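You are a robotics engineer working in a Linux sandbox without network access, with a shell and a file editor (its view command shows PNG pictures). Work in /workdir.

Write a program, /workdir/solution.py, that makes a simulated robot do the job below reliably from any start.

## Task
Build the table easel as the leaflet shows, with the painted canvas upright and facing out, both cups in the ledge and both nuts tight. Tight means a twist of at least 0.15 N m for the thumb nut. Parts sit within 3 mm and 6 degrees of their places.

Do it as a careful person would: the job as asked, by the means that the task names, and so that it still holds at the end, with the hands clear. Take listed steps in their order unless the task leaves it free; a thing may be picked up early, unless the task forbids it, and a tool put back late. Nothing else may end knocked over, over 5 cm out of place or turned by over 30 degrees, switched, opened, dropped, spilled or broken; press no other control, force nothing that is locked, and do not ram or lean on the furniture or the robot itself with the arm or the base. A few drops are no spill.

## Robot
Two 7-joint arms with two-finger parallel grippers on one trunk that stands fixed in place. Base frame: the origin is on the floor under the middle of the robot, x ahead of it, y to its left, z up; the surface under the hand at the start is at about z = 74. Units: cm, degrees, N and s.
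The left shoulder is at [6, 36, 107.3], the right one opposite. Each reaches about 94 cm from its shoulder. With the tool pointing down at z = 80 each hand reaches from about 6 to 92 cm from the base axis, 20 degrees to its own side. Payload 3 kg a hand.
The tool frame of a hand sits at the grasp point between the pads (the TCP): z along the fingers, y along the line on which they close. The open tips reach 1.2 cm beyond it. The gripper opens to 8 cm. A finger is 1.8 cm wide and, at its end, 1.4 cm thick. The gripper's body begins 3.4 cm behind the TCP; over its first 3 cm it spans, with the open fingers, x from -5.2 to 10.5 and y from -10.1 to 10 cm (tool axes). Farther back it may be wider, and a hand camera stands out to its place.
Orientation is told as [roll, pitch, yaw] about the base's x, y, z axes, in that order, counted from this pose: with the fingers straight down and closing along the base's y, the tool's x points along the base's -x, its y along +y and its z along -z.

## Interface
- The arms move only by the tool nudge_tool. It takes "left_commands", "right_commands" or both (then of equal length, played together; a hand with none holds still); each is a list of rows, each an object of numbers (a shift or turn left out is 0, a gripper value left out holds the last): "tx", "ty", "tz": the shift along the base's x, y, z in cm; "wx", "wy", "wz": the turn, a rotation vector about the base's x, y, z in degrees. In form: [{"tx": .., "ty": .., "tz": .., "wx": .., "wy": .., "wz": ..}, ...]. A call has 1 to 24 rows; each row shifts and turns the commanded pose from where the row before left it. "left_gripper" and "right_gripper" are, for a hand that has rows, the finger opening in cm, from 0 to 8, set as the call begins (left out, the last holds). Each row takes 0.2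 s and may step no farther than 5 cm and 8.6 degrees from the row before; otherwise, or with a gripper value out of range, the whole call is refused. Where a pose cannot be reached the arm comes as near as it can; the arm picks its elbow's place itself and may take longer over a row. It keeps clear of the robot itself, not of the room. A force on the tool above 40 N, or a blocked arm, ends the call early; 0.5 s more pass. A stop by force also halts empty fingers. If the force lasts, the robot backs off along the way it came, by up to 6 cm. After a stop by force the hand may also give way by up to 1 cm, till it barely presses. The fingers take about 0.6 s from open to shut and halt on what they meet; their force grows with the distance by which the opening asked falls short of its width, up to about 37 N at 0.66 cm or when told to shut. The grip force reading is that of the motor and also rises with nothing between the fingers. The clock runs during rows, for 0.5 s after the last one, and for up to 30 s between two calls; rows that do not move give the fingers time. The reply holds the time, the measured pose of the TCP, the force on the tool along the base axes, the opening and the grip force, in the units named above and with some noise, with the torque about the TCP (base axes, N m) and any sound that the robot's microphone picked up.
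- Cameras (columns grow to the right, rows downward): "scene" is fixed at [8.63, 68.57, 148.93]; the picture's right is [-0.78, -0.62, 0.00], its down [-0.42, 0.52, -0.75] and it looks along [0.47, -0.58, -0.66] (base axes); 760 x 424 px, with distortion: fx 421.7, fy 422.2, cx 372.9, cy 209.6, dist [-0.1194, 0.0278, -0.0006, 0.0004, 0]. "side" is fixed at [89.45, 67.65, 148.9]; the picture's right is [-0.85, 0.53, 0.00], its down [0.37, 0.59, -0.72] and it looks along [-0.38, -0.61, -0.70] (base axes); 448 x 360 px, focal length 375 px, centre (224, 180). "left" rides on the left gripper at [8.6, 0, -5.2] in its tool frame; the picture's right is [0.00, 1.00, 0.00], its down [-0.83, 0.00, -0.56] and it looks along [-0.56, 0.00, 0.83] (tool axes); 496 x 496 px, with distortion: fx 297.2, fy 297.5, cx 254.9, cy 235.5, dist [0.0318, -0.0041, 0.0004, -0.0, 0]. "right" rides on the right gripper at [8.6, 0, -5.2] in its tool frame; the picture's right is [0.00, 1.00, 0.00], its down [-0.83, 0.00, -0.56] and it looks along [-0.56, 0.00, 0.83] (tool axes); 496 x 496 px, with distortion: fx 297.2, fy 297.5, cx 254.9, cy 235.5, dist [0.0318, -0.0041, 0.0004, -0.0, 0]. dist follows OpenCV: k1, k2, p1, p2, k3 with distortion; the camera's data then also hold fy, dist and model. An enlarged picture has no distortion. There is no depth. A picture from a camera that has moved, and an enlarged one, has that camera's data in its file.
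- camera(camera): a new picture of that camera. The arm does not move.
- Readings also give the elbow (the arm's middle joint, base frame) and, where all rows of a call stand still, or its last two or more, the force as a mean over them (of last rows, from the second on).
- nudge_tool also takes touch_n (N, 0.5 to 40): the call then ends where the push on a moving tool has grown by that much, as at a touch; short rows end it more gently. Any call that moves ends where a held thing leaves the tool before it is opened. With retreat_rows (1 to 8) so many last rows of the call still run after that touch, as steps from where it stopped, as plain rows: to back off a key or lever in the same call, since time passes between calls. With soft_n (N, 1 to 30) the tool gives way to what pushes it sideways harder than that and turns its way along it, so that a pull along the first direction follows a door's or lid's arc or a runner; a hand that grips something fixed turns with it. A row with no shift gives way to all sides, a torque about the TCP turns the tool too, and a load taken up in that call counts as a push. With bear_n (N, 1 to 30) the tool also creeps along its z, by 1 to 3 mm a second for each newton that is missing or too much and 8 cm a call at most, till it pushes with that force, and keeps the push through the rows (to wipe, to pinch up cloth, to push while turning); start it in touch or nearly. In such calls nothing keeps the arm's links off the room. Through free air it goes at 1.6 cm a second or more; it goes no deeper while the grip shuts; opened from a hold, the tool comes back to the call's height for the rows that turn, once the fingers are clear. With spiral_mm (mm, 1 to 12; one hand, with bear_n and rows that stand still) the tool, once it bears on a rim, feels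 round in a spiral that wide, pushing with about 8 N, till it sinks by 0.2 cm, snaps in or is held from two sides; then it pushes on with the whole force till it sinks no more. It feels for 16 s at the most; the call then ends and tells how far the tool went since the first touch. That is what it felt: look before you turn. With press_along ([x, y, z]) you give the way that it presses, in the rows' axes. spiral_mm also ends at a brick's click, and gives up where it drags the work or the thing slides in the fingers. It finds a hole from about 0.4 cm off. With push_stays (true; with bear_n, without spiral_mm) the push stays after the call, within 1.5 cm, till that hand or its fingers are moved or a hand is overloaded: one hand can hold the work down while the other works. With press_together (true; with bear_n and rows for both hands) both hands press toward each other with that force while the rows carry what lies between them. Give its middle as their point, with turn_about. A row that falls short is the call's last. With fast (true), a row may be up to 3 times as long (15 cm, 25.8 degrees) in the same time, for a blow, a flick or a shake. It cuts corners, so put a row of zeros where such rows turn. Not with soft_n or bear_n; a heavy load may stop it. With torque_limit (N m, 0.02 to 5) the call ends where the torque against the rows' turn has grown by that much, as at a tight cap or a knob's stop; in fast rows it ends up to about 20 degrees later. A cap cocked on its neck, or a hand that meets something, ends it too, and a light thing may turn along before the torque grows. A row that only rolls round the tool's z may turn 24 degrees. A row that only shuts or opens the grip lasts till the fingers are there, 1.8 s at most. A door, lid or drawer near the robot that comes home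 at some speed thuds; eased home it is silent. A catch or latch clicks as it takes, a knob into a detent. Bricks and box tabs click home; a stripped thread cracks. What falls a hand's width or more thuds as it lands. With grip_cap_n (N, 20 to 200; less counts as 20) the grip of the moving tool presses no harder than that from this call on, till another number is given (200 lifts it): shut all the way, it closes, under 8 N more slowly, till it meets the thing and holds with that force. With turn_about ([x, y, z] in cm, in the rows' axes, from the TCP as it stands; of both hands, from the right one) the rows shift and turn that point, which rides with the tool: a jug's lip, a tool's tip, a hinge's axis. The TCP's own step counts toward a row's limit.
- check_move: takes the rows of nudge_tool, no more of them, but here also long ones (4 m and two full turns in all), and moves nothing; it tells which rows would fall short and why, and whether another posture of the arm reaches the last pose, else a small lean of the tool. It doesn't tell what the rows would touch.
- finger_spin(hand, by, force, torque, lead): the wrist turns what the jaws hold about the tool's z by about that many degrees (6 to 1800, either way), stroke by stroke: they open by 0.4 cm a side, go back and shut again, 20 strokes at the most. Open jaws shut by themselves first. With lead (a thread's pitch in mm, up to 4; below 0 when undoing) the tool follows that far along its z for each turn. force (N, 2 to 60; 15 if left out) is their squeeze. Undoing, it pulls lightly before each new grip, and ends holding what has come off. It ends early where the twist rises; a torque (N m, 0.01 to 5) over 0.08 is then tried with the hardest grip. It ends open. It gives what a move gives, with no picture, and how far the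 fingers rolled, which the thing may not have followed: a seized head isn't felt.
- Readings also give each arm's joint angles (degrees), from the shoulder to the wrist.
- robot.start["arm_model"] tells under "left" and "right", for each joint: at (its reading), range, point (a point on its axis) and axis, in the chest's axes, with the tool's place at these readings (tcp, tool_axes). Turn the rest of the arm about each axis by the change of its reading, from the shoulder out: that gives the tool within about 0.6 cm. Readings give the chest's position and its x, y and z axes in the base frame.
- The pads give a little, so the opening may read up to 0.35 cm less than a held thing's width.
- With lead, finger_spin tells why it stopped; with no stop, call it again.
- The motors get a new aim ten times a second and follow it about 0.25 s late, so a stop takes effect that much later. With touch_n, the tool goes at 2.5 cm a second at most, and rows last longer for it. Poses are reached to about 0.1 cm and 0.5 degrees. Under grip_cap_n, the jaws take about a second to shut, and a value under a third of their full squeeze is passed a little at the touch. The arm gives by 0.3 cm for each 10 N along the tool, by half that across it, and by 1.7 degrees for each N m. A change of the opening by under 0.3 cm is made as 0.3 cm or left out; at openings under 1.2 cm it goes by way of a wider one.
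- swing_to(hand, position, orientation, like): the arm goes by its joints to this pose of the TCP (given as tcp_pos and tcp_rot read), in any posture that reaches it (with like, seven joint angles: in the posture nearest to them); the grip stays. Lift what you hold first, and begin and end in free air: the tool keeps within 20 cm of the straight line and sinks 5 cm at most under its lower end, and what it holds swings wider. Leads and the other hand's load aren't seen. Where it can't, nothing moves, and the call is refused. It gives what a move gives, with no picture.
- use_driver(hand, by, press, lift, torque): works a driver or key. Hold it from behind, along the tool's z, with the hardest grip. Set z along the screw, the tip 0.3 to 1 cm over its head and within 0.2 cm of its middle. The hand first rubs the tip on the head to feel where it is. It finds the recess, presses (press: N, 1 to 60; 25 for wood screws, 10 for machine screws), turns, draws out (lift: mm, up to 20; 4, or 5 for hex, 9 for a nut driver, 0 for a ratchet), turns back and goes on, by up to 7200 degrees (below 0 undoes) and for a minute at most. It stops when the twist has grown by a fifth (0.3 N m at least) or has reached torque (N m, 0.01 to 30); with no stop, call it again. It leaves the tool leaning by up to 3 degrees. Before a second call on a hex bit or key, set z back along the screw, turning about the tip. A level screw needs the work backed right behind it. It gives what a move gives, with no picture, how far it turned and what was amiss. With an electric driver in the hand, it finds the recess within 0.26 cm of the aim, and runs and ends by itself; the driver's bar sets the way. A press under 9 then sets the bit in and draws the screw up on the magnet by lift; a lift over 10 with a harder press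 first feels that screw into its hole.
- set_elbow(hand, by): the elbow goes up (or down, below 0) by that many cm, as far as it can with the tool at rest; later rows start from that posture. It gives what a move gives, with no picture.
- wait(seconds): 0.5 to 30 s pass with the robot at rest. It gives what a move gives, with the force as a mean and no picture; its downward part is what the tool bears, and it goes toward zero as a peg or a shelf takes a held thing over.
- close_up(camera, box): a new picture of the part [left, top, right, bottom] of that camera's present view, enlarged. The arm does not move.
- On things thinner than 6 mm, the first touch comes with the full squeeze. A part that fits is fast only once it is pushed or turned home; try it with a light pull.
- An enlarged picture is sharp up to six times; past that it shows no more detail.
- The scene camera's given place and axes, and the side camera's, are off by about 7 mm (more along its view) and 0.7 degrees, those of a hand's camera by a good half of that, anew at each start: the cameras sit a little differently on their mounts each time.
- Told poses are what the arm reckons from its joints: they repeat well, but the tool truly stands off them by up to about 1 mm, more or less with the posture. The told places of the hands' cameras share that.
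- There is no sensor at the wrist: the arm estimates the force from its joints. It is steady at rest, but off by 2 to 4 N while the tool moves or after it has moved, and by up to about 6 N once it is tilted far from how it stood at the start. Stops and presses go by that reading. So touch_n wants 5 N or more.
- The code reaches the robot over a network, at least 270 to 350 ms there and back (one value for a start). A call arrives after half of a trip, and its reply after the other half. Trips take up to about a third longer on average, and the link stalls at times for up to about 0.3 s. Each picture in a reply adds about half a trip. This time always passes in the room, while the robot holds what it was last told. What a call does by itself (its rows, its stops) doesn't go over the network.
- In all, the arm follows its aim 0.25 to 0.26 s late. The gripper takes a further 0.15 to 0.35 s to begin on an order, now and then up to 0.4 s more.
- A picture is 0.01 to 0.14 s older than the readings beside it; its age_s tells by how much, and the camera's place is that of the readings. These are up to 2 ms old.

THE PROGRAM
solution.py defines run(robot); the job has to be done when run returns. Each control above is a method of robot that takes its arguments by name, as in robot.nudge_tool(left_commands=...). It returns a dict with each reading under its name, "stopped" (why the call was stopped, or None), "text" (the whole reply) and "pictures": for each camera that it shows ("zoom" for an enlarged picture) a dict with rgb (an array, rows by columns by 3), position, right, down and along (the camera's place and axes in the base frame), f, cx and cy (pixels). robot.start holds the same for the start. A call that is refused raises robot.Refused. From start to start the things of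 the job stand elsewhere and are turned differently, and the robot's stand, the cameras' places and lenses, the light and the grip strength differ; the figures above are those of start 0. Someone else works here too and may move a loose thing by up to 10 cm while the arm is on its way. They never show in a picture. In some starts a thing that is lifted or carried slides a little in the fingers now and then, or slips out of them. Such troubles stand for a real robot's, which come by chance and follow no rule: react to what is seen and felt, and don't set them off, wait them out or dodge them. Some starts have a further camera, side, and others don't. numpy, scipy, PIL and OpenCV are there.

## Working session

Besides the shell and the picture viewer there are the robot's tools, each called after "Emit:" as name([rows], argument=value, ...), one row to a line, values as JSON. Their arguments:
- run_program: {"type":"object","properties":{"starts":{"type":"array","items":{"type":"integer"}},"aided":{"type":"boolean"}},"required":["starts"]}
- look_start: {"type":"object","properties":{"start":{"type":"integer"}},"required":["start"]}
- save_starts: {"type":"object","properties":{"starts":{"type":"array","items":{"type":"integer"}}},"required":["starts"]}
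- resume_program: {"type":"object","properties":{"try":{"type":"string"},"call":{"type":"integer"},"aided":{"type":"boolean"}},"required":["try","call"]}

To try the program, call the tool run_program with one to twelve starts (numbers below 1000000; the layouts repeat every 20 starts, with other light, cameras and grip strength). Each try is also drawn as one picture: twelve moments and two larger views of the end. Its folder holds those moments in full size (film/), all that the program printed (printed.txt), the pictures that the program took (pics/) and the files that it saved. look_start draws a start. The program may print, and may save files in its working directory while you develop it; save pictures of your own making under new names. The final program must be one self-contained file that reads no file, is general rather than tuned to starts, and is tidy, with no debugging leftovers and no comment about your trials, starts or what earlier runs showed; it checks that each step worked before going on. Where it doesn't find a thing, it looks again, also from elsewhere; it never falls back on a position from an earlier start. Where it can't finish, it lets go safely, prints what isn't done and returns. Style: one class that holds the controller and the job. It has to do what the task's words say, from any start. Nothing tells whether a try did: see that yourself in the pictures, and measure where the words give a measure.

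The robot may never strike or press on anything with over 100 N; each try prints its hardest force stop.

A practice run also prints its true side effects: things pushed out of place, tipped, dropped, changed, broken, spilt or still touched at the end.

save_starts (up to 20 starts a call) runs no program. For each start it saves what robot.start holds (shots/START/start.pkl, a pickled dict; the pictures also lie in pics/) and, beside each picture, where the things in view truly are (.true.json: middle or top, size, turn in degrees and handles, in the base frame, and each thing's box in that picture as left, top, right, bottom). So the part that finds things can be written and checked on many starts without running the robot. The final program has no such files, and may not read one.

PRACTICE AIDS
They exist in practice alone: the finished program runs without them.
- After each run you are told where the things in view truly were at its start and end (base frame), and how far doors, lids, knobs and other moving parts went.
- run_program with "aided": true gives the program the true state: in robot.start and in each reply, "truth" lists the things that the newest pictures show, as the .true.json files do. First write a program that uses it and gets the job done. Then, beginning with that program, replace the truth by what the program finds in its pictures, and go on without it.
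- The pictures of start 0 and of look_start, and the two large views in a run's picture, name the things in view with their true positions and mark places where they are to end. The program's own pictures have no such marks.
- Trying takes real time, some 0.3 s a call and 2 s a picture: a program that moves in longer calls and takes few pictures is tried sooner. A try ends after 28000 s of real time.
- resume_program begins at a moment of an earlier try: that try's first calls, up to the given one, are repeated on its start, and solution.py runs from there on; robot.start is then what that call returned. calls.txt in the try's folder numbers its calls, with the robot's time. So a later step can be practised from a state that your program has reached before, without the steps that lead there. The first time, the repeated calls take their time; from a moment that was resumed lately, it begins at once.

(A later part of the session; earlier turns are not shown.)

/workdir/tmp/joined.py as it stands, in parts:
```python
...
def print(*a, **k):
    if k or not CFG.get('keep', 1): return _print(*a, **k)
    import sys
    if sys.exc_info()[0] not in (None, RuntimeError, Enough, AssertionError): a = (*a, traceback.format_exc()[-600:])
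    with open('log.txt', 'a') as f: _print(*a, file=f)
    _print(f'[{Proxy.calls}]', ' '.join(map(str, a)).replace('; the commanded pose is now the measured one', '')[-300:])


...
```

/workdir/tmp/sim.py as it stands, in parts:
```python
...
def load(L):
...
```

```bash
cd /workdir; cat src/f_handle.py
```

```text
    # ------------------------------------------------------------ looking closely

    def viewpoint(self, hand, point, distance, yaw, pitch):
        """The tool's pose that has the point in the clear part of the camera's view."""
        tool = pose(turn=yaw * Z) @ pose(turn=pitch * Y) @ TOOL_DOWN
        return shifted(tool, point - apply(tool @ self.mount[hand], distance * unit([0, -0.14, 1])))

    def look_at(self, hand, points, distance, yaw=0, pitch=18, without=None):
        """A picture of these points from the reachable viewpoint that is nearest the one asked."""
        bodies, middle = self.obstacles([self.held(hand)], [OTHER[hand]]), points.mean(0)
        screens = [body for body in bodies if body.owner is not without
                   and body.corners[:, 2].max() > points[:, 2].max() + 2]
        options = []
        for turn, lower in itertools.product(range(-180, 180, 30), (0, 16, 32, -16)):
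            tool = self.viewpoint(hand, middle, distance, yaw + turn, pitch - lower)
            covered = self.hidden(points, (tool @ self.mount[hand])[:3, 3], screens, 0).mean()
            options.append((abs(turn) / 60 + abs(lower) / 20 + 8 * covered, tool))
        for _, tool in sorted(options, key=lambda option: option[0]):
            if (self.clearance(apply(tool, self.hand_points(8)), bodies) > 2
                    and self.strain(hand, [tool], bodies) < 1.2):
                self.travel(hand, tool, grip=None if self.held(hand) else 8)
                return self.snap(hand, points, 2)
        raise RuntimeError(f"the {hand} hand has no viewpoint")

    def corners_of(self, thing):
        return apply(self.where(thing), thing.shape.corners)

    def nearest_hand(self, point):
        return min(HANDS, key=lambda hand: length((point - self.arms[hand]["point"][0])[:2]))

    def best_fit(self, thing, views, slack, axes=np.eye(4)):
        """The fit next to the known place or, if that one is poor, a better one from farther off."""
        result = self.fit(thing, views, slack, axes, search=False)
        for enough, widening, gain in ((0.93, 1, 1), (0.75, 4, 1.15)):
            if result.supports[-1] < enough:
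                wider = self.fit(thing, views, np.multiply(slack, widening), axes)
                result = wider if wider.found > gain * result.found else result
        return result

    def locate(self, thing, views, slack, axes=np.eye(4), needed=0.4):
        """Corrects the thing's place from pictures, the last of which has to show it there."""
        result = self.best_fit(thing, views, slack, axes)
        if result.supports[-1] < needed * (0.7 if thing.kind == "cup" else 1):
            if thing.carrier is None and thing is not self.base:
                self.forget(thing)
            raise RuntimeError(f"the {thing.kind} is not where it was expected")
        thing.place = result.place

    def check_way_round(self, thing, views):
        """Makes sure that a part doesn't lie another way round, which looks alike from afar."""
        fits = [self.fit(new_thing(thing.kind, thing.place @ turn, thing.carrier, parts=[thing]),
                         views, [0.2, 0.2, 0.3, 1, 1, 1]) for turn in look_alikes(thing.shape)]
        best = max(fits, key=self.merit)
        known = self.fit(thing, views, [0.05] * 6, search=False)
        if best.support > 0.55 and self.merit(best) > 1.1 * max(map(self.merit, (known, fits[0]))):
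            thing.place = best.place
            raise RuntimeError(f"the {thing.kind} lies another way round")

    def find_front(self, canvas):
        """Looks at one face of the canvas, and takes the painted one for its front."""
        hand = self.nearest_hand(canvas.place[:3, 3])
        self.park(OTHER[hand])
        for yaw in (0, 60, -60):
            view = self.look_at(hand, self.corners_of(canvas), 32, yaw, -15, canvas)
            self.locate(canvas, [view], [0.3, 0.3, 0.1, 1, 1, 2])
            eye = self.camera(view)[:3, 3]
            slant = unit(eye - canvas.place[:3, 3]) @ canvas.place[:3, 1]
            facing = canvas.place if slant < 0 else canvas.place @ HALF_TURN
            face = apply(facing, [(x, -0.8, z) for x in range(-5, 6) for z in range(2, 13)])
            tints = self.look_up(view, view.greenness, face[None])[0]
            tints = tints[np.isfinite(tints) & ~self.hidden(face, eye, self.blockers(view, [canvas]), 0.5)]
            if abs(slant) > 0.3 and len(tints) > 0.6 * len(face):
                canvas.place = facing if tints.std() > 0.03 else facing @ HALF_TURN
                return
        raise RuntimeError("the canvas's faces are not in view")

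    def find_easel(self, views, slack, without=None):
        """Corrects the base's place from it and the ledge and rail on it; tells if they showed."""
        parts = [thing for thing in self.things if thing.kind in ("ledge", "rail")
                 and thing.carrier == "base" and thing is not without]
        model = joined([(self.base.shape, np.eye(4))] + [(part.shape, part.place) for part in parts])
        origin = self.base.place[:3, 3]
        height = self.surface_under(origin) + np.clip(origin[2] - self.surface_under(origin), -0.2, 0.2)
        level = pose([*origin[:2], height], heading(self.base.place) * Z)
        result = self.best_fit(new_thing("easel", level, None, model, (self.base, *parts)), views,
                               [slack, slack, 0.1, 0.1, 0.1, 4 * slack])
        showed = result.supports[-1] > 0.4 and result.found > 20
        if showed:
            self.base.place = result.place
        return showed

    def calibrate(self, hand):
        """Measures how the camera sits on the hand, from views of one part from all sides."""
        self.park(OTHER[hand])
        thing = min(self.loose("base") + self.loose("rail"), key=lambda t: (
            length((t.place[:3, 3] - self.arms[hand]["point"][0])[:2]) - 1.5 * t.shape.size))
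        views = [self.look_at(hand, self.corners_of(thing), distance, -SIDE[hand] * yaw, pitch)
                 for distance, yaw, pitch in
                 [(30, -60, 10), (38, 0, 30), (26, 0, -5), (30, 90, 18), (28, 170, 10)]]
        for slack in (0.5, 0.2):
            result = self.fit(thing, views, [slack] * 3 + [2] * 3, calibrate=True)
            if min(result.supports) < 0.45:
                raise RuntimeError(f"the views of the {thing.kind} disagree")
            thing.place = result.place
            self.mount_error[hand] = self.mount_error[hand] @ result.remount
        self.calibrated.add(hand)

    # ------------------------------------------------------------ taking and letting go

    def set_grip(self, hand, opening):
        self.follow(hand, [], grip=opening, rest=6)

    def reach_for(self, hand, thing, hold):
        """Brings the open fingers round a thing, looking at it on the way."""
        views = []
        for back, slack in ((BACK_OFF, 0.5), (3.5, 0.2)):
            goal = self.where(thing) @ hold.frame @ pose(-back * Z)
            if views:
                self.move(hand, goal)
            else:
                self.travel(hand, goal, grip=hold.width + hold.play)
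            views.append(self.snap(hand, self.corners_of(thing), 1.5))
            if thing.carrier in HANDS:
                self.locate(thing, views, [slack / 2] * 3 + [1] * 3, thing.place @ hold.frame)
            else:
                self.locate(thing, views, [slack, slack, 0.15, 1, 1, 8 * slack])
            if thing.kind in HANDED_OVER:
                self.check_way_round(thing, views)
        goal = self.where(thing) @ hold.frame
        self.move(hand, goal @ pose(-1.5 * Z), step=1)
        self.follow(hand, [goal], step=0.4, touch_n=8)
        if length(self.tool(hand)[:3, 3] - goal[:3, 3]) > 0.45:
            raise RuntimeError(f"the fingers met something on their way round the {thing.kind}")

    def take(self, hand, thing, hold):
        """Closes a hand on a thing that lies in the room or is in the other hand."""
        self.holds_used.append((hand, hold.frame))
        self.reach_for(hand, thing, hold)
        self.set_grip(hand, 0)
        if not -0.55 < self.opening(hand) - hold.width < 0.3:
            self.set_grip(hand, hold.width + hold.play)
            raise RuntimeError(f"the fingers did not close on the {thing.kind}")
        giver = thing.carrier
        self.hand_to(hand, thing)
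        self.centre_in_hand(thing, hold)
        if giver:
            self.let_go(giver)
            self.park(giver)
        else:
            self.move(hand, shifted(self.tool(hand), 4 * Z), step=1.5)
        self.check_hold(hand)

    @staticmethod
    def centre_in_hand(thing, hold):
        """The pads set the part square and midway between them."""
        across = thing.place[:3, :3] @ hold.across
        place = pose(turn=swing(across, np.sign(across[1]) * Y)) @ thing.place
        thing.place = shifted(place, -(place @ hold.frame)[1, 3] * Y)
        thing.width = hold.width

    def check_hold(self, hand):
        """Measures how the part sits in the fingers; it may have slid."""
        thing = self.held(hand)
        if self.opening(hand) < thing.width - 0.6:
            raise RuntimeError(f"the {thing.kind} slipped out of the fingers")
        view = self.snap(hand, self.corners_of(thing))
        self.locate(thing, [view], [0.15, 0.06, 0.15, 0.4, 2, 0.4])

    def let_go(self, hand):
        """Opens the fingers a little and draws them back."""
        self.set_grip(hand, self.opening(hand) + 1.2)
        self.move(hand, self.tool(hand) @ pose(-BACK_OFF * Z), step=2)

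    def move(self, hand, goal, step=2.5):
        """A short, straight move through free air."""
        stopped = self.follow(hand, [goal], step=step)
        if stopped:
            raise RuntimeError(f"the {hand} hand was stopped ({stopped})")

    def set_down(self, hand, place, gap=0):
        """Lowers the held thing till it touches or is a gap above this place, and lets it go."""
        thing = self.held(hand)
        goal = shifted(place, gap * Z) @ inverse(thing.place)
        self.travel(hand, shifted(goal, 0.8 * Z))
        self.follow(hand, [shifted(goal, -0.2 * Z)], step=0.15, touch_n=5)
        self.hand_to(None, thing)
        thing.place = placed_at(thing.place, [*thing.place[:2, 3], place[2, 3]])
        self.let_go(hand)

    def lay_down(self, hand):
        """Gets rid of a held part at a free place on the board, in a stable pose if it can."""
        thing = self.held(hand)
        self.move(hand, shifted(self.tool(hand), 2 * Z))
        view = self.snap(hand, self.corners_of(thing))
        self.locate(thing, [view], [0.3, 0.06, 0.3, 0.4, 4, 0.4], needed=0)
        held_as, bodies = thing.place, self.obstacles([thing])
        rests = [(held_as @ pose(turn=turn * Z), up)
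                 for turn in thing.shape.turns for up in thing.shape.rests]
        rests.sort(key=lambda rest: rest[0][2, :3] @ rest[1])
        rests = rests[:2] + [(held_as, self.where(thing)[2, :3])]
        for (thing.place, up), tight in itertools.product(rests, (False, True)):
            places = self.free_places(thing, self.where(thing)[:3, 3], (0, 90, -90, 180), up, tight)
            for place, gap in itertools.product(itertools.islice(places, 60), (0, 0.6, 1.2)):
                tool = shifted(place, gap * Z) @ inverse(thing.place)
                if self.effort(hand, tool, thing.width + 1.2, bodies) < 3:
                    return self.set_down(hand, place, gap)
        self.follow(hand, [shifted(self.tool(hand), -35 * Z)], step=0.5, touch_n=5)
        self.forget(thing)
        return self.let_go(hand)

    def carry(self, way):
        """Moves a thing to another place on the board."""
        self.park(OTHER[way.hand])
        self.take(way.hand, way.thing, way.hold)
        way.thing.place = way.thing.place @ inverse(way.twin)
        self.travel(way.hand, shifted(way.place, 1.5 * Z) @ inverse(way.thing.place))
        self.check_hold(way.hand)
        self.set_down(way.hand, way.place)

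    def salvage(self, thing):
        """Takes an awkwardly lying part by any hold and lays it down; tells if there was a hold."""
        way = self.odd_way(thing)
        if way:
            self.park(OTHER[way.hand])
            self.take(way.hand, thing, way.hold)
            self.lay_down(way.hand)
        return bool(way)

    # ------------------------------------------------------------ putting a part in its place

    def hover(self, thing, seat, gap):
        """The tool's pose that has the held part this far over the mouth of its seat."""
        return shifted(self.base.place @ seat, (thing.shape.lead + gap) * Z) @ inverse(thing.place)

    def guides(self, kind, seat):
        """What a part has to meet, where that isn't the base itself, and at which points."""
        uprights = [thing for thing in self.things if thing.kind == "upright"]
        if kind == "nut":
            stud = new_thing("stud", pose((seat[0, 3], 0, 2.6)), "base", parts=uprights)
            return [(stud, seat[:3, 3])]
        if kind in ("ledge", "rail"):
            return [(thing, apply(thing.place, 20 * Z)) for thing in uprights]
        return [(thing, apply(seat, x * X)) for thing in self.things if thing.kind == "ledge"
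                for x in {"canvas": (-7, 7), "cup": (0,)}.get(kind, ())]

    def find_seat(self, kind, seat, views, slack):
        """Finds the easel in the views, and corrects the seat for the play of the parts on it."""
        showed, found = self.find_easel(views, slack), []
        for guide, point in self.guides(kind, seat):
            lean = 0.4 * (guide.kind != "stud")
            result = self.fit(guide, views, [0.12, 0.12, 0.06, lean, lean, 2 * lean])
            if result.support > 0.35 and result.found > 8:
                found.append((point, apply(result.place @ inverse(guide.place), point)))
        if not showed and not found:
            raise RuntimeError("the easel is not where it was expected")
        if len(found) == 2:
            seat = seat @ pose(turn=Z * swing(*np.diff(found, axis=0)[0]))
        return shifted(seat, np.diff(found, axis=1).mean(0)[0]) if found else seat

    def line_up(self, hand, seat):
        """Brings the held part over its seat, with both in the same pictures; returns the seat."""
        thing, views, found = self.held(hand), [], seat
        for (back, aside), slack in zip((*thing.shape.peeks, (0, 0)), (0.3, 0.1, 0.05)):
            goal = self.hover(thing, pose(-aside * Y) @ found, 0.6) @ pose(-back * Z)
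            if views:
                self.move(hand, goal)
            else:
                self.travel(hand, goal)
            if back:
                self.check_hold(hand)
            if back and thing.kind in ("rail", "nut", "cup"):
                views += [self.snap(hand, apply(self.base.place, [point]), 2.5)
                          for _, point in self.guides(thing.kind, seat)]
            views.append(self.snap(hand))
            found = self.find_seat(thing.kind, seat, views, slack)
        self.settle(hand, self.hover(thing, found, 0.4))
        return found

    def shortfall(self, thing, seat):
        """How far a part is above its seat, at its higher end."""
        place = inverse(self.base.place) @ self.where(thing)
        return place[2, 3] - seat[2, 3] + thing.shape.span * abs(place[2, 0])

    def lower(self, hand, seat, beyond, force):
        """Lowers the held part to its seat and this far beyond, or till it meets this force."""
        thing = self.held(hand)
        for gap in [*np.arange(self.shortfall(thing, seat) - 3, 0, -3), -beyond]:
            goal = self.hover(thing, seat, gap - thing.shape.lead)
            if self.follow(hand, [goal], step=0.3 if gap > 0 else 0.2, touch_n=force):
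                return
            if gap != -beyond:
                self.check_hold(hand)

    def press(self, hand, force, rows, **options):
        """Bears down on the held part for the time of so many rows."""
        stopped = self.follow(hand, [], rest=rows, bear_n=force, press_along=[0, 0, -1], **options)
        if "passed its limit" in (stopped or ""):
            raise RuntimeError(f"something is in the way of the {self.held(hand).kind}")

    def push_home(self, hand, seat):
        """Puts the part into its seat; tells if it went in.

        Pressing on the ledge's ends would lever it up again. A rail that rides on a corner of
        the canvas is raised and moved towards that corner.
        """
        thing = self.held(hand)
        for feel in (False, True, False):
            if thing.kind in ("ledge", "cup"):
                self.lower(hand, seat, -0.05, 6)
            else:
                self.lower(hand, seat, 0.2, 8)
                if feel and self.shortfall(thing, seat) > thing.shape.lead / 2 + 0.1:
                    self.press(hand, 12, 4, spiral_mm=4)
                self.press(hand, 15, 8)
            self.check_hold(hand)
            if self.shortfall(thing, seat) < (0.7 if thing.kind == "ledge" else 0.35):
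                return True
            if thing.kind == "rail" and self.shortfall(thing, seat) < 1:
                seat = seat @ pose(0.13 * np.sign(self.where(thing)[2, 0]) * X)
                self.move(hand, self.hover(thing, seat, -2), step=0.5)
        return False

    def fetch(self, kind, seat):
        """Gets a part of this kind into a hand that can seat it; returns that hand and the seat."""
        for _ in range(4):
            if self.missing(kind):
                raise RuntimeError(f"a {kind} is missing")
            if kind == "canvas":
                self.find_front(self.loose(kind)[0])
            things, known = self.loose_in(FOOTPRINT, self.base.place, [kind]) or self.loose(kind), {}
            way = self.direct_way(things, seat, known) or self.handover_way(things, seat, known)
            if way:
                break
            way = (self.staging_way(things, seat, known) or self.freeing_way(things)
                   or self.clearing_way(things))
            if way:
                self.carry(way)
            elif not any(self.salvage(thing) for thing in things):
                raise RuntimeError(f"no hand can take the {kind} where it lies")
        else:
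            raise RuntimeError(f"there is no way to take the {kind}")
        self.park(OTHER[way.hand])
        self.take(way.hand, way.thing, way.hold)
        if not hasattr(way, "meeting"):
            return way.hand, way.seat
        self.travel(way.hand, way.meeting @ inverse(way.thing.place))
        self.check_hold(way.hand)
        self.take(OTHER[way.hand], way.thing, way.second_hold)
        return OTHER[way.hand], way.seat

    def start_nut(self, hand, seat):
        """Slips the nut over the stud's tip, down to where the thread takes it."""
        nut = self.held(hand)
        self.lower(hand, seat, -0.65, 6)
        self.press(hand, 6, 4)
        if self.shortfall(nut, seat) > 0.9:
            self.press(hand, 8, 4, spiral_mm=3)
        self.check_hold(hand)
        return self.shortfall(nut, seat) < 0.9

    def spin(self, hand, degrees):
        """Turns the nut between the jaws; returns whether the twist reached the torque."""
        stopped = self.act("finger_spin", hand=hand, by=degrees, lead=1, force=20, torque=NUT_TORQUE)
        return "torque" in (stopped or "")

    def tighten(self, nut):
        """Runs a started nut down till the twist reaches the torque, and tries it once more."""
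        ways = self.ways_to_take(nut, nut.shape.grasps)
        if not ways:
            raise RuntimeError("no hand can reach the nut")
        hand, hold, stops = ways[0].hand, ways[0].hold, []
        self.park(OTHER[hand])
        self.reach_for(hand, nut, hold)
        for _ in range(10):
            stops.append(self.spin(hand, 900))
            view = self.snap(hand, self.corners_of(nut))
            self.locate(nut, [view], [0.15, 0.15, 0.2, 0.5, 0.5, 0.01])
            if sum(stops) == 2 or any(stops[:-2]):
                return self.let_go(hand)
            point = apply(self.where(nut), hold.frame[:3, 3])
            self.settle(hand, frame_of(point, -Z, self.tool(hand)[:3, 0]))
        raise RuntimeError("the nut does not come tight")

    def mount_part(self, kind, seat):
        """Fetches a part, puts it in its seat and lets it go; returns the part."""
        hand, goal = self.fetch(kind, seat)
        thing = self.held(hand)
        for _ in range(3):
            found = self.line_up(hand, goal)
            if (self.start_nut if kind == "nut" else self.push_home)(hand, found):
                break
            self.move(hand, self.hover(thing, found, 2), step=1)
        else:
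            raise RuntimeError(f"the {thing.kind} did not go in")
        self.hand_to("base", thing)
        thing.place, thing.seat = thing.place @ inverse(goal) @ seat, seat
        if kind == "nut":
            self.spin(hand, 360)
        self.let_go(hand)
        return thing

    def inspect(self, thing):
        """Checks that a part sits in its seat; one that doesn't counts as loose again."""
        hand = min(HANDS, key=lambda hand: length((self.tool(hand) - self.where(thing))[:3, 3]))
        views = [self.snap(hand)]
        for yaw in (0, 60, -60, None):
            thing.place = thing.seat
            self.find_easel(views, 0.25, thing)
            self.locate(thing, views, [0.15, 0.15, 0.15, 1, 1, 1], needed=0)
            result = self.fit(thing, views, [0.05, 0.05, 0.05, 0.5, 0.5, 0.5], search=False)
            shift, turn = difference(thing.seat, thing.place)
            if (result.support > 0.45 and result.found > 10 and length(turn) < 6
                    and max(length(shift), self.shortfall(thing, thing.seat)) < 0.45):
                thing.place = thing.seat
                return
            if yaw is not None:
                self.park(OTHER[hand])
                views.append(self.look_at(hand, self.corners_of(thing), 28, yaw, 0, thing))
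        self.hand_to(None, thing)
        thing.seat = None
        raise RuntimeError(f"the {thing.kind} is not in its seat")
```

```bash
cd /workdir; ls runs | tail -30; cat tmp/log.sh; cat src/x_dev.py | head -190; cat tmp/views.py tmp/mv.py
```

```text
037_start170
037_start171
038_start180
038_start181
038_start186
038_start187
039_start182
039_start183
039_start184
039_start185
039_start188
039_start189
039_start190
039_start191
039_start192
039_start193
039_start194
039_start195
040_start203
040_start204
040_start205
040_start206
040_start207
040_start208
040_start209
040_start210
040_start211
040_start212
040_start213
040_start214
#!/bin/bash
# log.sh RUN [grep pattern]
f=$(ls -d /workdir/runs/$1* | tail -1)/log.txt
sed 's/stopped in row.*as the tool got/TOUCH/; s/  */ /g; s/\[ /[/g' $f | grep -E "${2:-.}" | cut -c1-${3:-220}
import json, pickle, time, os, traceback
np.set_printoptions(precision=2, suppress=True, linewidth=170)
CFG = json.load(open('/workdir/tmp/dev.json'))




_print = print
def print(*a, **k):
    if k or not CFG.get('keep', 1): return _print(*a, **k)
    import sys
    if sys.exc_info()[0] not in (None, RuntimeError, Enough, AssertionError): a = (*a, traceback.format_exc()[-600:])
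    with open('log.txt', 'a') as f: _print(*a, file=f)
    _print(f'[{Proxy.calls}]', ' '.join(map(str, a)).replace('; the commanded pose is now the measured one', '')[-300:])


class Enough(BaseException): pass


class Proxy:
    calls = 0
    def __init__(s, robot, n=0):
        s.robot = robot; s.n = n; s.start = robot.start; s.Refused = robot.Refused; s.truth = robot.start.get('truth')
    def __getattr__(s, name):
        f = getattr(s.robot, name)
        def call(**k):
            s.n += 1; Proxy.calls = s.n
            r = f(**k)
            s.last = r
            return r
        return call


class Dev(EaselBuilder):
    verbose = CFG.get('verbose', 1)
    def log(self, *a):
        if self.verbose:
            with open('log.txt' if CFG.get('keep', 1) else '/dev/stdout', 'a') as f: print(f'[{self.robot.n}]', *a, file=f)
    def view_of(self, hand, picture):
        v = super().view_of(hand, picture); v.n = self.robot.n
        v.state = pickle.dumps(self.state())
        if CFG.get('keep', 1): pickle.dump((hand, picture, v.state), open(f'v{v.n:03d}.pkl', 'wb'))
        return v
    def state(self):
        things = [{k: v for k, v in vars(t).items() if k != 'shape' or t.kind == 'cloth'} for t in self.things]
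        d = {k: v for k, v in vars(self).items() if k not in ('robot', 'locate', 'troubles', 'holds_used', 'holds_failed', 'drop_at', 'drops', 'things', 'base', 'board', 'lens', 'readings', 'body_points', 'finger_points', 'part_points', 'table')}
        return dict(d=d, things=things, n=self.robot.n, table=None if self.table is None else np.packbits(self.table),
                    readings={k: v for k, v in self.readings.items() if k not in ('pictures', 'truth')})
    def restore(self, st):
        vars(self).update(st['d']); self.readings = st['readings']
        self.table = None if st['table'] is None else np.unpackbits(st['table'])[:GRID_SIZE[0] * GRID_SIZE[1]].reshape(GRID_SIZE)
        self.things = [Record(**{'shape': SHAPES.get(t['kind']), 'seat': None, 'parts': (), **t}) for t in st['things']]
        for t in self.things:
            if t.seat is not None: t.seat = min((s for k, s in STEPS), key=lambda s: abs(s - t.seat).sum())
        if self.things and 'calibrated' not in st['d']: self.calibrated = set(HANDS)
        self.base = next((t for t in self.things if t.kind == 'base'), None)
        self.board = next((t for t in self.things if t.kind == 'board'), None)
    def checkpoint(self, name):
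        pickle.dump((self.state(), {h: dict(self.lens[h]) for h in HANDS}), open(f'state_{name}.pkl', 'wb'))
        self.log(f'== {name} cpu {time.process_time():.0f}')
    def fit(self, thing, views, slack, *a, **k):
        r = super().fit(thing, views, slack, *a, **k)
        if any(thing is t for t in self.things) or thing.kind in ('stud', 'easel'):
            sh = apply(r.place, thing.shape.middle) - apply(thing.place, thing.shape.middle); tu = difference(thing.place, r.place)[1]
            if self.verbose > 1 or min(r.supports) < 0.5:
                self.log(f'  fit {thing.kind}@{thing.carrier} v{getattr(views[-1], "n", 0)} sup', np.array(r.supports), 'n=%d' % r.found, 'd', sh, tu.round(1), 'sd', r.doubt[:3] if r.found else '')
            if r.found and CFG.get('keep', 1):
                v = views[-1]; f = f'o{v.n:03d}.png'
                im = cv2.imread(f) if os.path.exists(f) else cv2.resize(v.lens['rgb'][:, :, ::-1], None, fx=1.5, fy=1.5)
                for u in r.marks[-1].pixels: cv2.circle(im, tuple(np.rint((u + .5) * 1.5 - .5).astype(int).tolist()), 1, (255, 0, 0) if thing.carrier in HANDS else (0, 0, 255), -1)
                cv2.imwrite(f, im)
        return r
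    def act(self, control, **a):
        s = super().act(control, **a)
        hand = a.get('hand') or ('left' if 'left_commands' in a else 'right')
        opts = {k: v for k, v in a.items() if not k.endswith('commands')}
        if s or (self.verbose > 1 and (set(opts) & {'bear_n', 'touch_n', 'by'})):
            self.log(' ', control, hand, opts, '->', s, 'F', self.readings[hand + '_wrist_force'], 'at', self.tool(hand)[:3, 3], 'op', self.opening(hand))
        if ('spiral_mm' in a or control == 'finger_spin') and self.verbose > 1 or 'thud' in self.readings['text'] or 'click' in self.readings['text']:
            self.log('   text:', [l for l in self.readings['text'].split('\n') if not l.startswith(('left_', 'right_', 'chest', 'clock'))])
        return s
    def can_follow(self, hand, path):
        ok = super().can_follow(hand, path)
        if not ok: self.log('  cannot follow', hand, 'to', path[-1][:3, 3].round(), 'top %.0f' % max(p[2, 3] for p in path), getattr(self.robot, 'last', {}).get('text', '')[:200])
        return ok
    def shortfall(self, *a):
        r = super().shortfall(*a)
        if self.verbose > 1: self.log('  shortfall %.2f' % r)
        return r
    def take(self, hand, thing, hold):
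        t = self.where(thing) @ hold.frame
        self.log('take', thing.kind, hand, 'at', t[:3, 3].round(1), 'z', t[:3, 2], 'x', t[:3, 0])
        return super().take(hand, thing, hold)
    drop_at = None
    drops = 0
    def travel(self, hand, goal, grip=None):
        th = self.held(hand); d = CFG.get('drop')
        if th and d and traceback.extract_stack()[-2].name in d.get('in', ['line_up']) and self.drops < d['max']:
            if not hasattr(Dev, 'rng'): Dev.rng = np.random.default_rng(d.get('seed', 0) + int(self.lens['left']['rgb'].sum()))
            if not hasattr(Dev, 'first'): Dev.first = Dev.rng.integers(d.get('spread', 1))
            if sum(t.seat is not None for t in self.things) >= Dev.first and self.troubles < d.get('again', 1) and Dev.rng.random() < d['p'].get(th.kind, 0): self.drop_at = Dev.rng.uniform(*d['range']); self.drops += 1
        return super().travel(hand, goal, grip)
    def follow(self, hand, path, *a, **k):
        if self.drop_at is None: return super().follow(hand, path, *a, **k)
        th = self.held(hand); pts = np.array([self.tool(hand)[:3, 3]] + [p[:3, 3] for p in path])
        s = np.cumsum(length(np.diff(pts, axis=0))); n = min(int(np.searchsorted(s, s[-1] * self.drop_at)), len(path) - 1); self.drop_at = None
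        super().follow(hand, path[:n], rest=0)
        at = apply(self.where(th), th.shape.middle)
        super().follow(hand, path[n:n + 1], grip=self.opening(hand) + 1.5, rest=4)
        self.set_grip(hand, 0)
        self.log('DROP', th.kind, at.round(1), 'on base', apply(inverse(self.base.place), at).round(1))
        return 'the held thing left the tool'
    def lumps(self, kind, views, *a):
        r = super().lumps(kind, views, *a); self.log('lumps', kind, [(len(l), l.mean(0).round(1)) for l in r], 'views', [v.n for v in views])
        return r
    def identify(self, kind, views, lump):
        k = len(self.things)
        if CFG.get('keep', 1): pickle.dump((kind, [v.n for v in views], lump), open(f'id{self.robot.n}.pkl', 'wb'))
        super().identify(kind, views, lump)
        self.log('identify', kind, [(apply(t.place, t.shape.middle).round(1), t.place[2, :3]) for t in self.things[k:]])
    def search(self, views):
        super().search(views)
        self.log('missing', [k for k in KINDS if self.missing(k)])
        self.checkpoint(f't{self.robot.n}')
    def do_step(self, kind, seat):
        if kind in CFG.get('upset', {}) and kind not in Dev.upsets and self.loose(kind):
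            Dev.upsets.append(kind); th = self.loose(kind)[0]
            rng = np.random.default_rng(int(self.lens['left']['rgb'].sum()) + len(kind))
            ways = self.ways_to_take(th, th.shape.lifts + th.shape.grasps)
            if ways:
                w = ways[0]; start = th.place; self.park(OTHER[w.hand]); self.take(w.hand, th, w.hold)
                roll = rng.uniform(*CFG['upset'][kind])
                for r in (roll, -roll, 0.8 * roll, -0.8 * roll, 0.6 * roll, -0.6 * roll):
                    goal = shifted(start, (12 + (kind == 'canvas') * 2) * Z + 3 * X * (start[0, 3] < 52)) @ pose(turn=r * X) @ inverse(th.place)
                    if self.effort(w.hand, goal, 8, self.obstacles([th])) < 3:
                        self.travel(w.hand, goal); self.set_grip(w.hand, 8); self.forget(th)
                        self.log('UPSET', kind, round(r)); self.move(w.hand, shifted(goal, 5 * Z))
                        break
                raise RuntimeError('upset')
        return super().do_step(kind, seat)
    upsets = []
    def persist(self, *a):
        self.troubles = 0
        return super().persist(*a)
    def free_hands(self):
        self.troubles = getattr(self, 'troubles', 0) + 1
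        self.log('free_hands')
        if self.troubles > CFG.get('tries', 99): raise Enough('dev: enough')
        return super().free_hands()
    def inspect(self, thing):
        n = self.robot.n; keep = self.locate; out = []
        def spy(t, *a, **k):
            keep(t, *a, **k)
            if t is thing: out.append(difference(t.seat, t.place))
        self.locate = spy
        try: return super().inspect(thing)
        finally:
            del self.locate
            self.log('inspect', thing.kind, *[f'{s} {t.round(1)}' for s, t in out])
    def show(self):
        self.log('; '.join(f'{t.kind} {apply(self.where(t), t.shape.middle).round(1)}' for t in self.things if t.carrier != 'base'))


def make(robot):
    if 'arm_model' in robot.start and not CFG.get('state'):
        return Dev(Proxy(robot))
    st, lens = pickle.load(open(CFG['state'], 'rb'))
    p = Proxy(robot, st['n'])
    p.start = {**st['readings'], 'pictures': lens}
    b = Dev(p); b.restore(st)
    for t in b.things:
        if t.carrier == 'base' and t.kind in ('rail', 'canvas'): t.place = dict(STEPS)[t.kind]
    return b


def offline(f, start=None):
    st = pickle.load(open(f, 'rb'))
    st = st[0] if len(st) == 2 else pickle.loads(st[2])
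    i = int(f.split('_start')[1].split('/')[0])
    class R: Refused = Exception
    R.start = pickle.load(open(f'/workdir/shots/{i % 20}/start.pkl', 'rb'))
    if os.path.exists(os.path.dirname(f) + '/start.pkl'): R.start = pickle.load(open(os.path.dirname(f) + '/start.pkl', 'rb'))
    b = Dev(Proxy(R)); b.restore({**st, 'd': {**st['d']}})
    CFG['keep'] = 0
    return b
# views.py RUN cols n1 n2 ... : montage of views (overlay if there is one)
import sys,glob,pickle,os,cv2,numpy as np
d=sorted(glob.glob(f'/workdir/runs/{sys.argv[1]}*'))[-1]; cols=int(sys.argv[2]); ims=[]; S=min(560,1680//cols)
for n in sys.argv[3:]:
    f=f'{d}/o{int(n):03d}.png'
    im=cv2.imread(f) if os.path.exists(f) else pickle.load(open(f'{d}/v{int(n):03d}.pkl','rb'))[1]['rgb'][:,:,::-1]
    im=cv2.resize(np.ascontiguousarray(im[::-1,::-1]),(S,S),interpolation=cv2.INTER_AREA); cv2.putText(im,n,(3,14),0,.5,(0,0,255)); ims.append(im)
while len(ims)%cols: ims.append(ims[0]*0)
cv2.imwrite('/workdir/tmp/a.png',np.vstack([np.hstack(ims[i:i+cols]) for i in range(0,len(ims),cols)]))
# mv.py cols RUN:n ... : montage of views from several runs
import sys,glob,pickle,os,cv2,numpy as np
cols=int(sys.argv[1]); ims=[]; S=min(560,1600//cols)
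for a in sys.argv[2:]:
    r,n=a.split(':'); d=sorted(glob.glob(f'/workdir/runs/*{r}'))[-1]
    im=pickle.load(open(f'{d}/v{int(n):03d}.pkl','rb'))[1]['rgb'][:,:,::-1]
    im=cv2.resize(np.ascontiguousarray(im[::-1,::-1]),(S,S),interpolation=cv2.INTER_AREA); cv2.putText(im,a,(3,14),0,.5,(0,0,255)); ims.append(im)
while len(ims)%cols: ims.append(ims[0]*0)
cv2.imwrite('/workdir/tmp/a.png',np.vstack([np.hstack(ims[i:i+cols]) for i in range(0,len(ims),cols)]))
```

```bash
cd /workdir; for r in 040_start211 040_start205; do echo == $r; tmp/log.sh $r . 200 | grep -B8 -A8 "fingers met"; done
```

```text
== 040_start211
[274] inspect upright [0.03 -0.05 -0.06] [0.3 -0. 0.1]
[274] == 2 cpu 88
[274] take upright left at [45.8 50.6 76.5] z [0.08 0.49 -0.87] x [0.15 0.85 0.5 ]
[299] nudge_tool left {'touch_n': 8} -> TOUCH F [4.3, 1.0, 1.2] at [52.75 31.02 85.53] op 1.74
[304] inspect upright [-0.02 -0.04 -0.02] [0.2 0. -0.2]
[304] == 3 cpu 91
[304] take brace left at [36.1 -14.1 76.4] z [-0. -0.21 -0.98] x [0.01 0.98 -0.21]
[312] nudge_tool left {'touch_n': 8} -> TOUCH F [1.4, 1.1, 1.8] at [36.3 -13.85 77.66] op 5.95
Trouble: the fingers met something on their way round the brace.
[312] free_hands
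[337] fit brace@None v337 sup [0.02 0. 0.13] n=11 d [0.07 -0.04 0. ] [-0. -0.1 -1.1] sd [0.03 0.08 0.05]
[337] fit nut@None v337 sup [0.88 0.85 0.28] n=274 d [-0.05 -0.21 0.01] [0.2 -0.4 0.1] sd [0.02 0.02 0.04]
[337] fit cup@None v331 sup [0.47 0.48 0. ] n=110 d [-0.18 -0.02 -0.01] [0. -1.2 -0.1] sd [0.04 0.04 0.05]
[337] missing []
[337] == t337 cpu 100
[339] take brace left at [36.2 -6.4 76.4] z [-0. -0.05 -1. ] x [0.01 1. -0.05]
[343] fit brace@None v343 sup [0.32] n=30 d [0.03 0.06 0.04] [0.5 -0.1 0.3] sd [0.02 0.03 0.04]
== 040_start205
[192] == 2 cpu 49
[195] take upright right at [30. 42.3 76.5] z [-0.01 0.34 -0.94] x [0.03 -0.94 -0.34]
[211] take upright left at [49. -3.3 99.7] z [-0.18 -0.91 -0.38] x [-0.38 0.42 -0.83]
[241] nudge_tool left {'touch_n': 8} -> TOUCH F [0.3, 1.7, 2.4] at [47.56 30.64 85.47] op 1.75
[246] inspect upright [-0.01 -0.1 0.01] [-0.1 0.1 -0.2]
[246] == 3 cpu 56
[246] take brace left at [33.1 -14.9 76.3] z [0. -0.21 -0.98] x [-0.03 0.98 -0.21]
[254] nudge_tool left {'touch_n': 8} -> TOUCH F [-1.6, 0.2, 0.6] at [33.05 -14.82 77.54] op 5.94
Trouble: the fingers met something on their way round the brace.
[254] free_hands
[279] fit brace@None v279 sup [0.79 0.63 0. ] n=140 d [-0.01 0.05 -0.05] [0.3 0.5 -0.2] sd [0.03 0.04 0.04]
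[279] fit brace@None v279 sup [0.65 0.81 0. ] n=147 d [-0.02 0.02 -0.05] [0.2 0.5 -0.3] sd [0.03 0.04 0.04]
[279] fit brace@None v279 sup [0.06 0. 0.08] n=6 d [-0.03 0.13 0. ] [0. 0. 0.6] sd [0.06 0.06 0.05]
[279] fit brace@None v279 sup [0.91 0.68 0.44] n=148 d [-0.03 0.01 -0.05] [0.4 0.5 -0.4] sd [0.03 0.04 0.04]
[279] missing []
[279] == t279 cpu 65
[281] take brace left at [32.8 -7.2 76.3] z [0. -0.05 -1. ] x [-0.03 1. -0.05]
```

```bash
cd /workdir; ls runs/040_start211 | grep -E '^v3[01]' | tr '\n' ' '; ls runs/040_start205 | grep -E '^v2[45]' | tr '\n' ' '; tmp/log.sh 040_start211 . 200 | sed -n '/^\[339\]/,/== 5/p' | head -30;  tmp/log.sh 040_start205 . 200 | sed -n '/^\[281\]/,/== 5/p' | head -30
```

```text
v301.pkl v304.pkl v308.pkl v310.pkl v243.pkl v246.pkl v250.pkl v252.pkl [339] take brace left at [36.2 -6.4 76.4] z [-0. -0.05 -1. ] x [0.01 1. -0.05]
[343] fit brace@None v343 sup [0.32] n=30 d [0.03 0.06 0.04] [0.5 -0.1 0.3] sd [0.02 0.03 0.04]
[353] take brace right at [49.8 -5. 108.9] z [-0.32 0.72 -0.62] x [0.91 0.06 -0.4 ]
[387] inspect brace [0.03 0.2 -0.05] [-0.4 -0.3 0.1]
[387] == 4 cpu 107
[391] take brace left at [36.3 9. 76.4] z [-0. -0.21 -0.98] x [0.01 0.98 -0.21]
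[395] fit brace@None v395 sup [0.43] n=40 d [0.1 0.02 0.04] [0.4 0.2 0. ] sd [0.02 0.03 0.03]
[405] take brace right at [49.8 5. 108.8] z [-0.29 0.76 -0.57] x [0.94 0.11 -0.33]
[434] nudge_tool right {'touch_n': 8} -> TOUCH F [-1.1, -0.2, 4.1] at [48.52 31.11 81.24] op 1.36
[442] inspect brace [-0.07 0.94 0.26] [-3.6 0.2 0.7] [-0.02 0.08 -0.12] [0.6 -0.3 0.3]
[442] == 5 cpu 117
[281] take brace left at [32.8 -7.2 76.3] z [0. -0.05 -1. ] x [-0.03 1. -0.05]
[292] fit brace@left v292 sup [0.46] n=37 d [-0.02 -0.04 0.03] [0. -0.1 -0. ] sd [0.02 0.01 0.02]
[295] take brace right at [49.9 -5.1 108.9] z [-0.31 0.72 -0.62] x [0.91 0.05 -0.4 ]
[334] inspect brace [-0. 0.61 0.4 ] [0.7 -1.1 -0.5] [-0.03 0.07 -0.09] [0.3 -0.1 0.1]
[334] == 4 cpu 73
[337] take brace left at [32.6 0.4 76.3] z [0. -0.21 -0.98] x [-0.03 0.98 -0.21]
[348] fit brace@left v348 sup [0.42] n=36 d [0.26 -0.07 -0.19] [0.1 0.5 0.3] sd [0.03 0.01 0.02]
[351] take brace right at [49.9 4.9 108.9] z [-0.29 0.77 -0.57] x [0.94 0.1 -0.33]
[388] inspect brace [0.02 0.98 0.18] [-5.1 -1.2 -1.1] [-0.04 0.01 -0.15] [0.3 -0.2 0.1]
[388] == 5 cpu 81
```

```bash
cd /workdir; export OMP_NUM_THREADS=1; python3 tmp/views.py 040_start211 2 308 310; cp tmp/a.png tmp/b.png; python3 tmp/views.py 040_start205 2 250 252; python3 -c "
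import cv2,numpy as np
cv2.imwrite('tmp/a.png',np.vstack([cv2.imread('tmp/b.png'),cv2.imread('tmp/a.png')]))"
```

```text
(no output)
```

View /workdir/tmp/a.png

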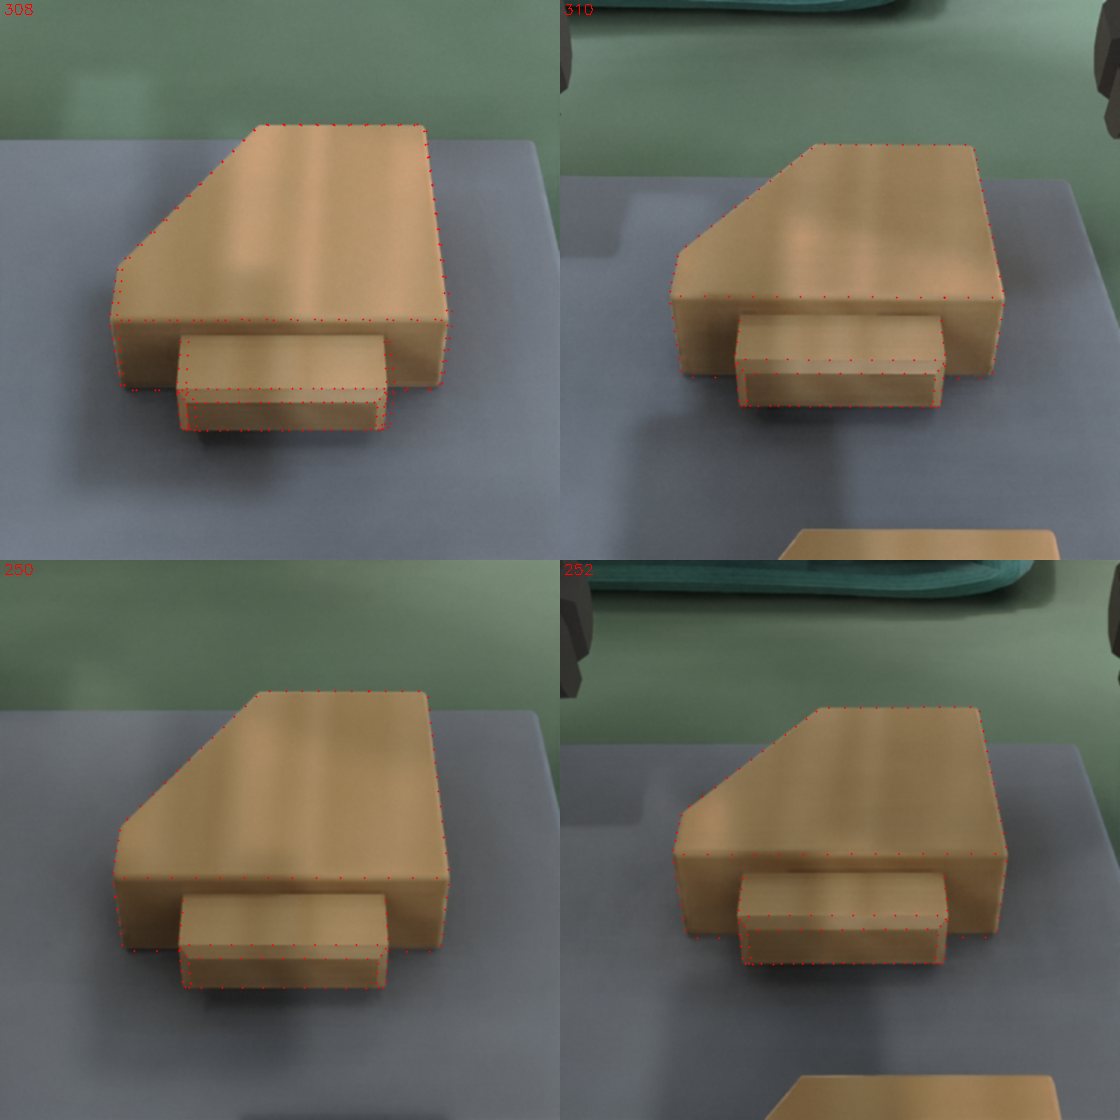

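```bash
cd /workdir; export OMP_NUM_THREADS=1; cat > tmp/q.py <<'E'
import pickle,numpy as np
np.set_printoptions(precision=2,suppress=True)
for f in ['040_start211/state_3','040_start211/state_t337','040_start205/state_3','040_start205/state_t279']:
    st=pickle.load(open(f'/workdir/runs/{f}.pkl','rb'))[0]
    print(f)
    for t in st['things']:
        if t['kind']=='brace': print('  ',t['place'][:3,3],t['place'][:3,2],t['place'][:3,0])
E
python3 tmp/q.py; sed -n '308,316p' runs/040_start211/calls.txt | cut -c1-300; sed -n '250,258p' runs/040_start205/calls.txt | cut -c1-300
```

```text
040_start211/state_3
   [36.25  9.64 75.58] [-0.01 -1.   -0.  ] [ 0. -0.  1.]
   [36.19  1.94 75.58] [-0.02 -1.   -0.  ] [ 0. -0.  1.]
   [36.13 -5.77 75.57] [-0.01 -1.   -0.  ] [ 0. -0.  1.]
   [ 36.1  -13.46  75.57] [-0.01 -1.   -0.  ] [ 0. -0.  1.]
040_start211/state_t337
   [36.25  9.64 75.58] [-0.01 -1.   -0.  ] [ 0. -0.  1.]
   [36.19  1.94 75.58] [-0.02 -1.   -0.  ] [ 0. -0.  1.]
   [36.13 -5.77 75.57] [-0.01 -1.   -0.  ] [ 0. -0.  1.]
   [ 40.25 -11.73  75.6 ] [-0.11 -0.99 -0.  ] [ 0. -0.  1.]
040_start205/state_3
   [32.53  1.02 75.51] [ 0.03 -1.   -0.  ] [ 0. -0.  1.]
   [32.3   8.73 75.51] [ 0.02 -1.   -0.  ] [ 0. -0.  1.]
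   [ 33.01 -14.34  75.5 ] [ 0.03 -1.   -0.  ] [ 0. -0.  1.]
   [32.77 -6.64 75.5 ] [ 0.03 -1.   -0.  ] [ 0. -0.  1.]
040_start205/state_t279
   [32.53  1.02 75.51] [ 0.03 -1.   -0.  ] [ 0. -0.  1.]
   [32.3   8.73 75.51] [ 0.02 -1.   -0.  ] [ 0. -0.  1.]
   [32.77 -6.64 75.5 ] [ 0.03 -1.   -0.  ] [ 0. -0.  1.]
   [ 35.99 -15.03  75.55] [ 0.03 -1.   -0.  ] [ 0. -0.  1.]
308 615.5 s close_up
309 617.7 s nudge_tool
310 618.1 s close_up
311 620.9 s nudge_tool
312 622.3 s nudge_tool
313 624.7 s nudge_tool
314 626.8 s nudge_tool
315 627.3 s check_move
316 632.9 s nudge_tool
250 498.6 s close_up
251 501.0 s nudge_tool
252 501.3 s close_up
253 504.0 s nudge_tool
254 505.4 s nudge_tool
255 507.9 s nudge_tool
256 510.1 s nudge_tool
257 510.5 s check_move
258 516.1 s nudge_tool
```

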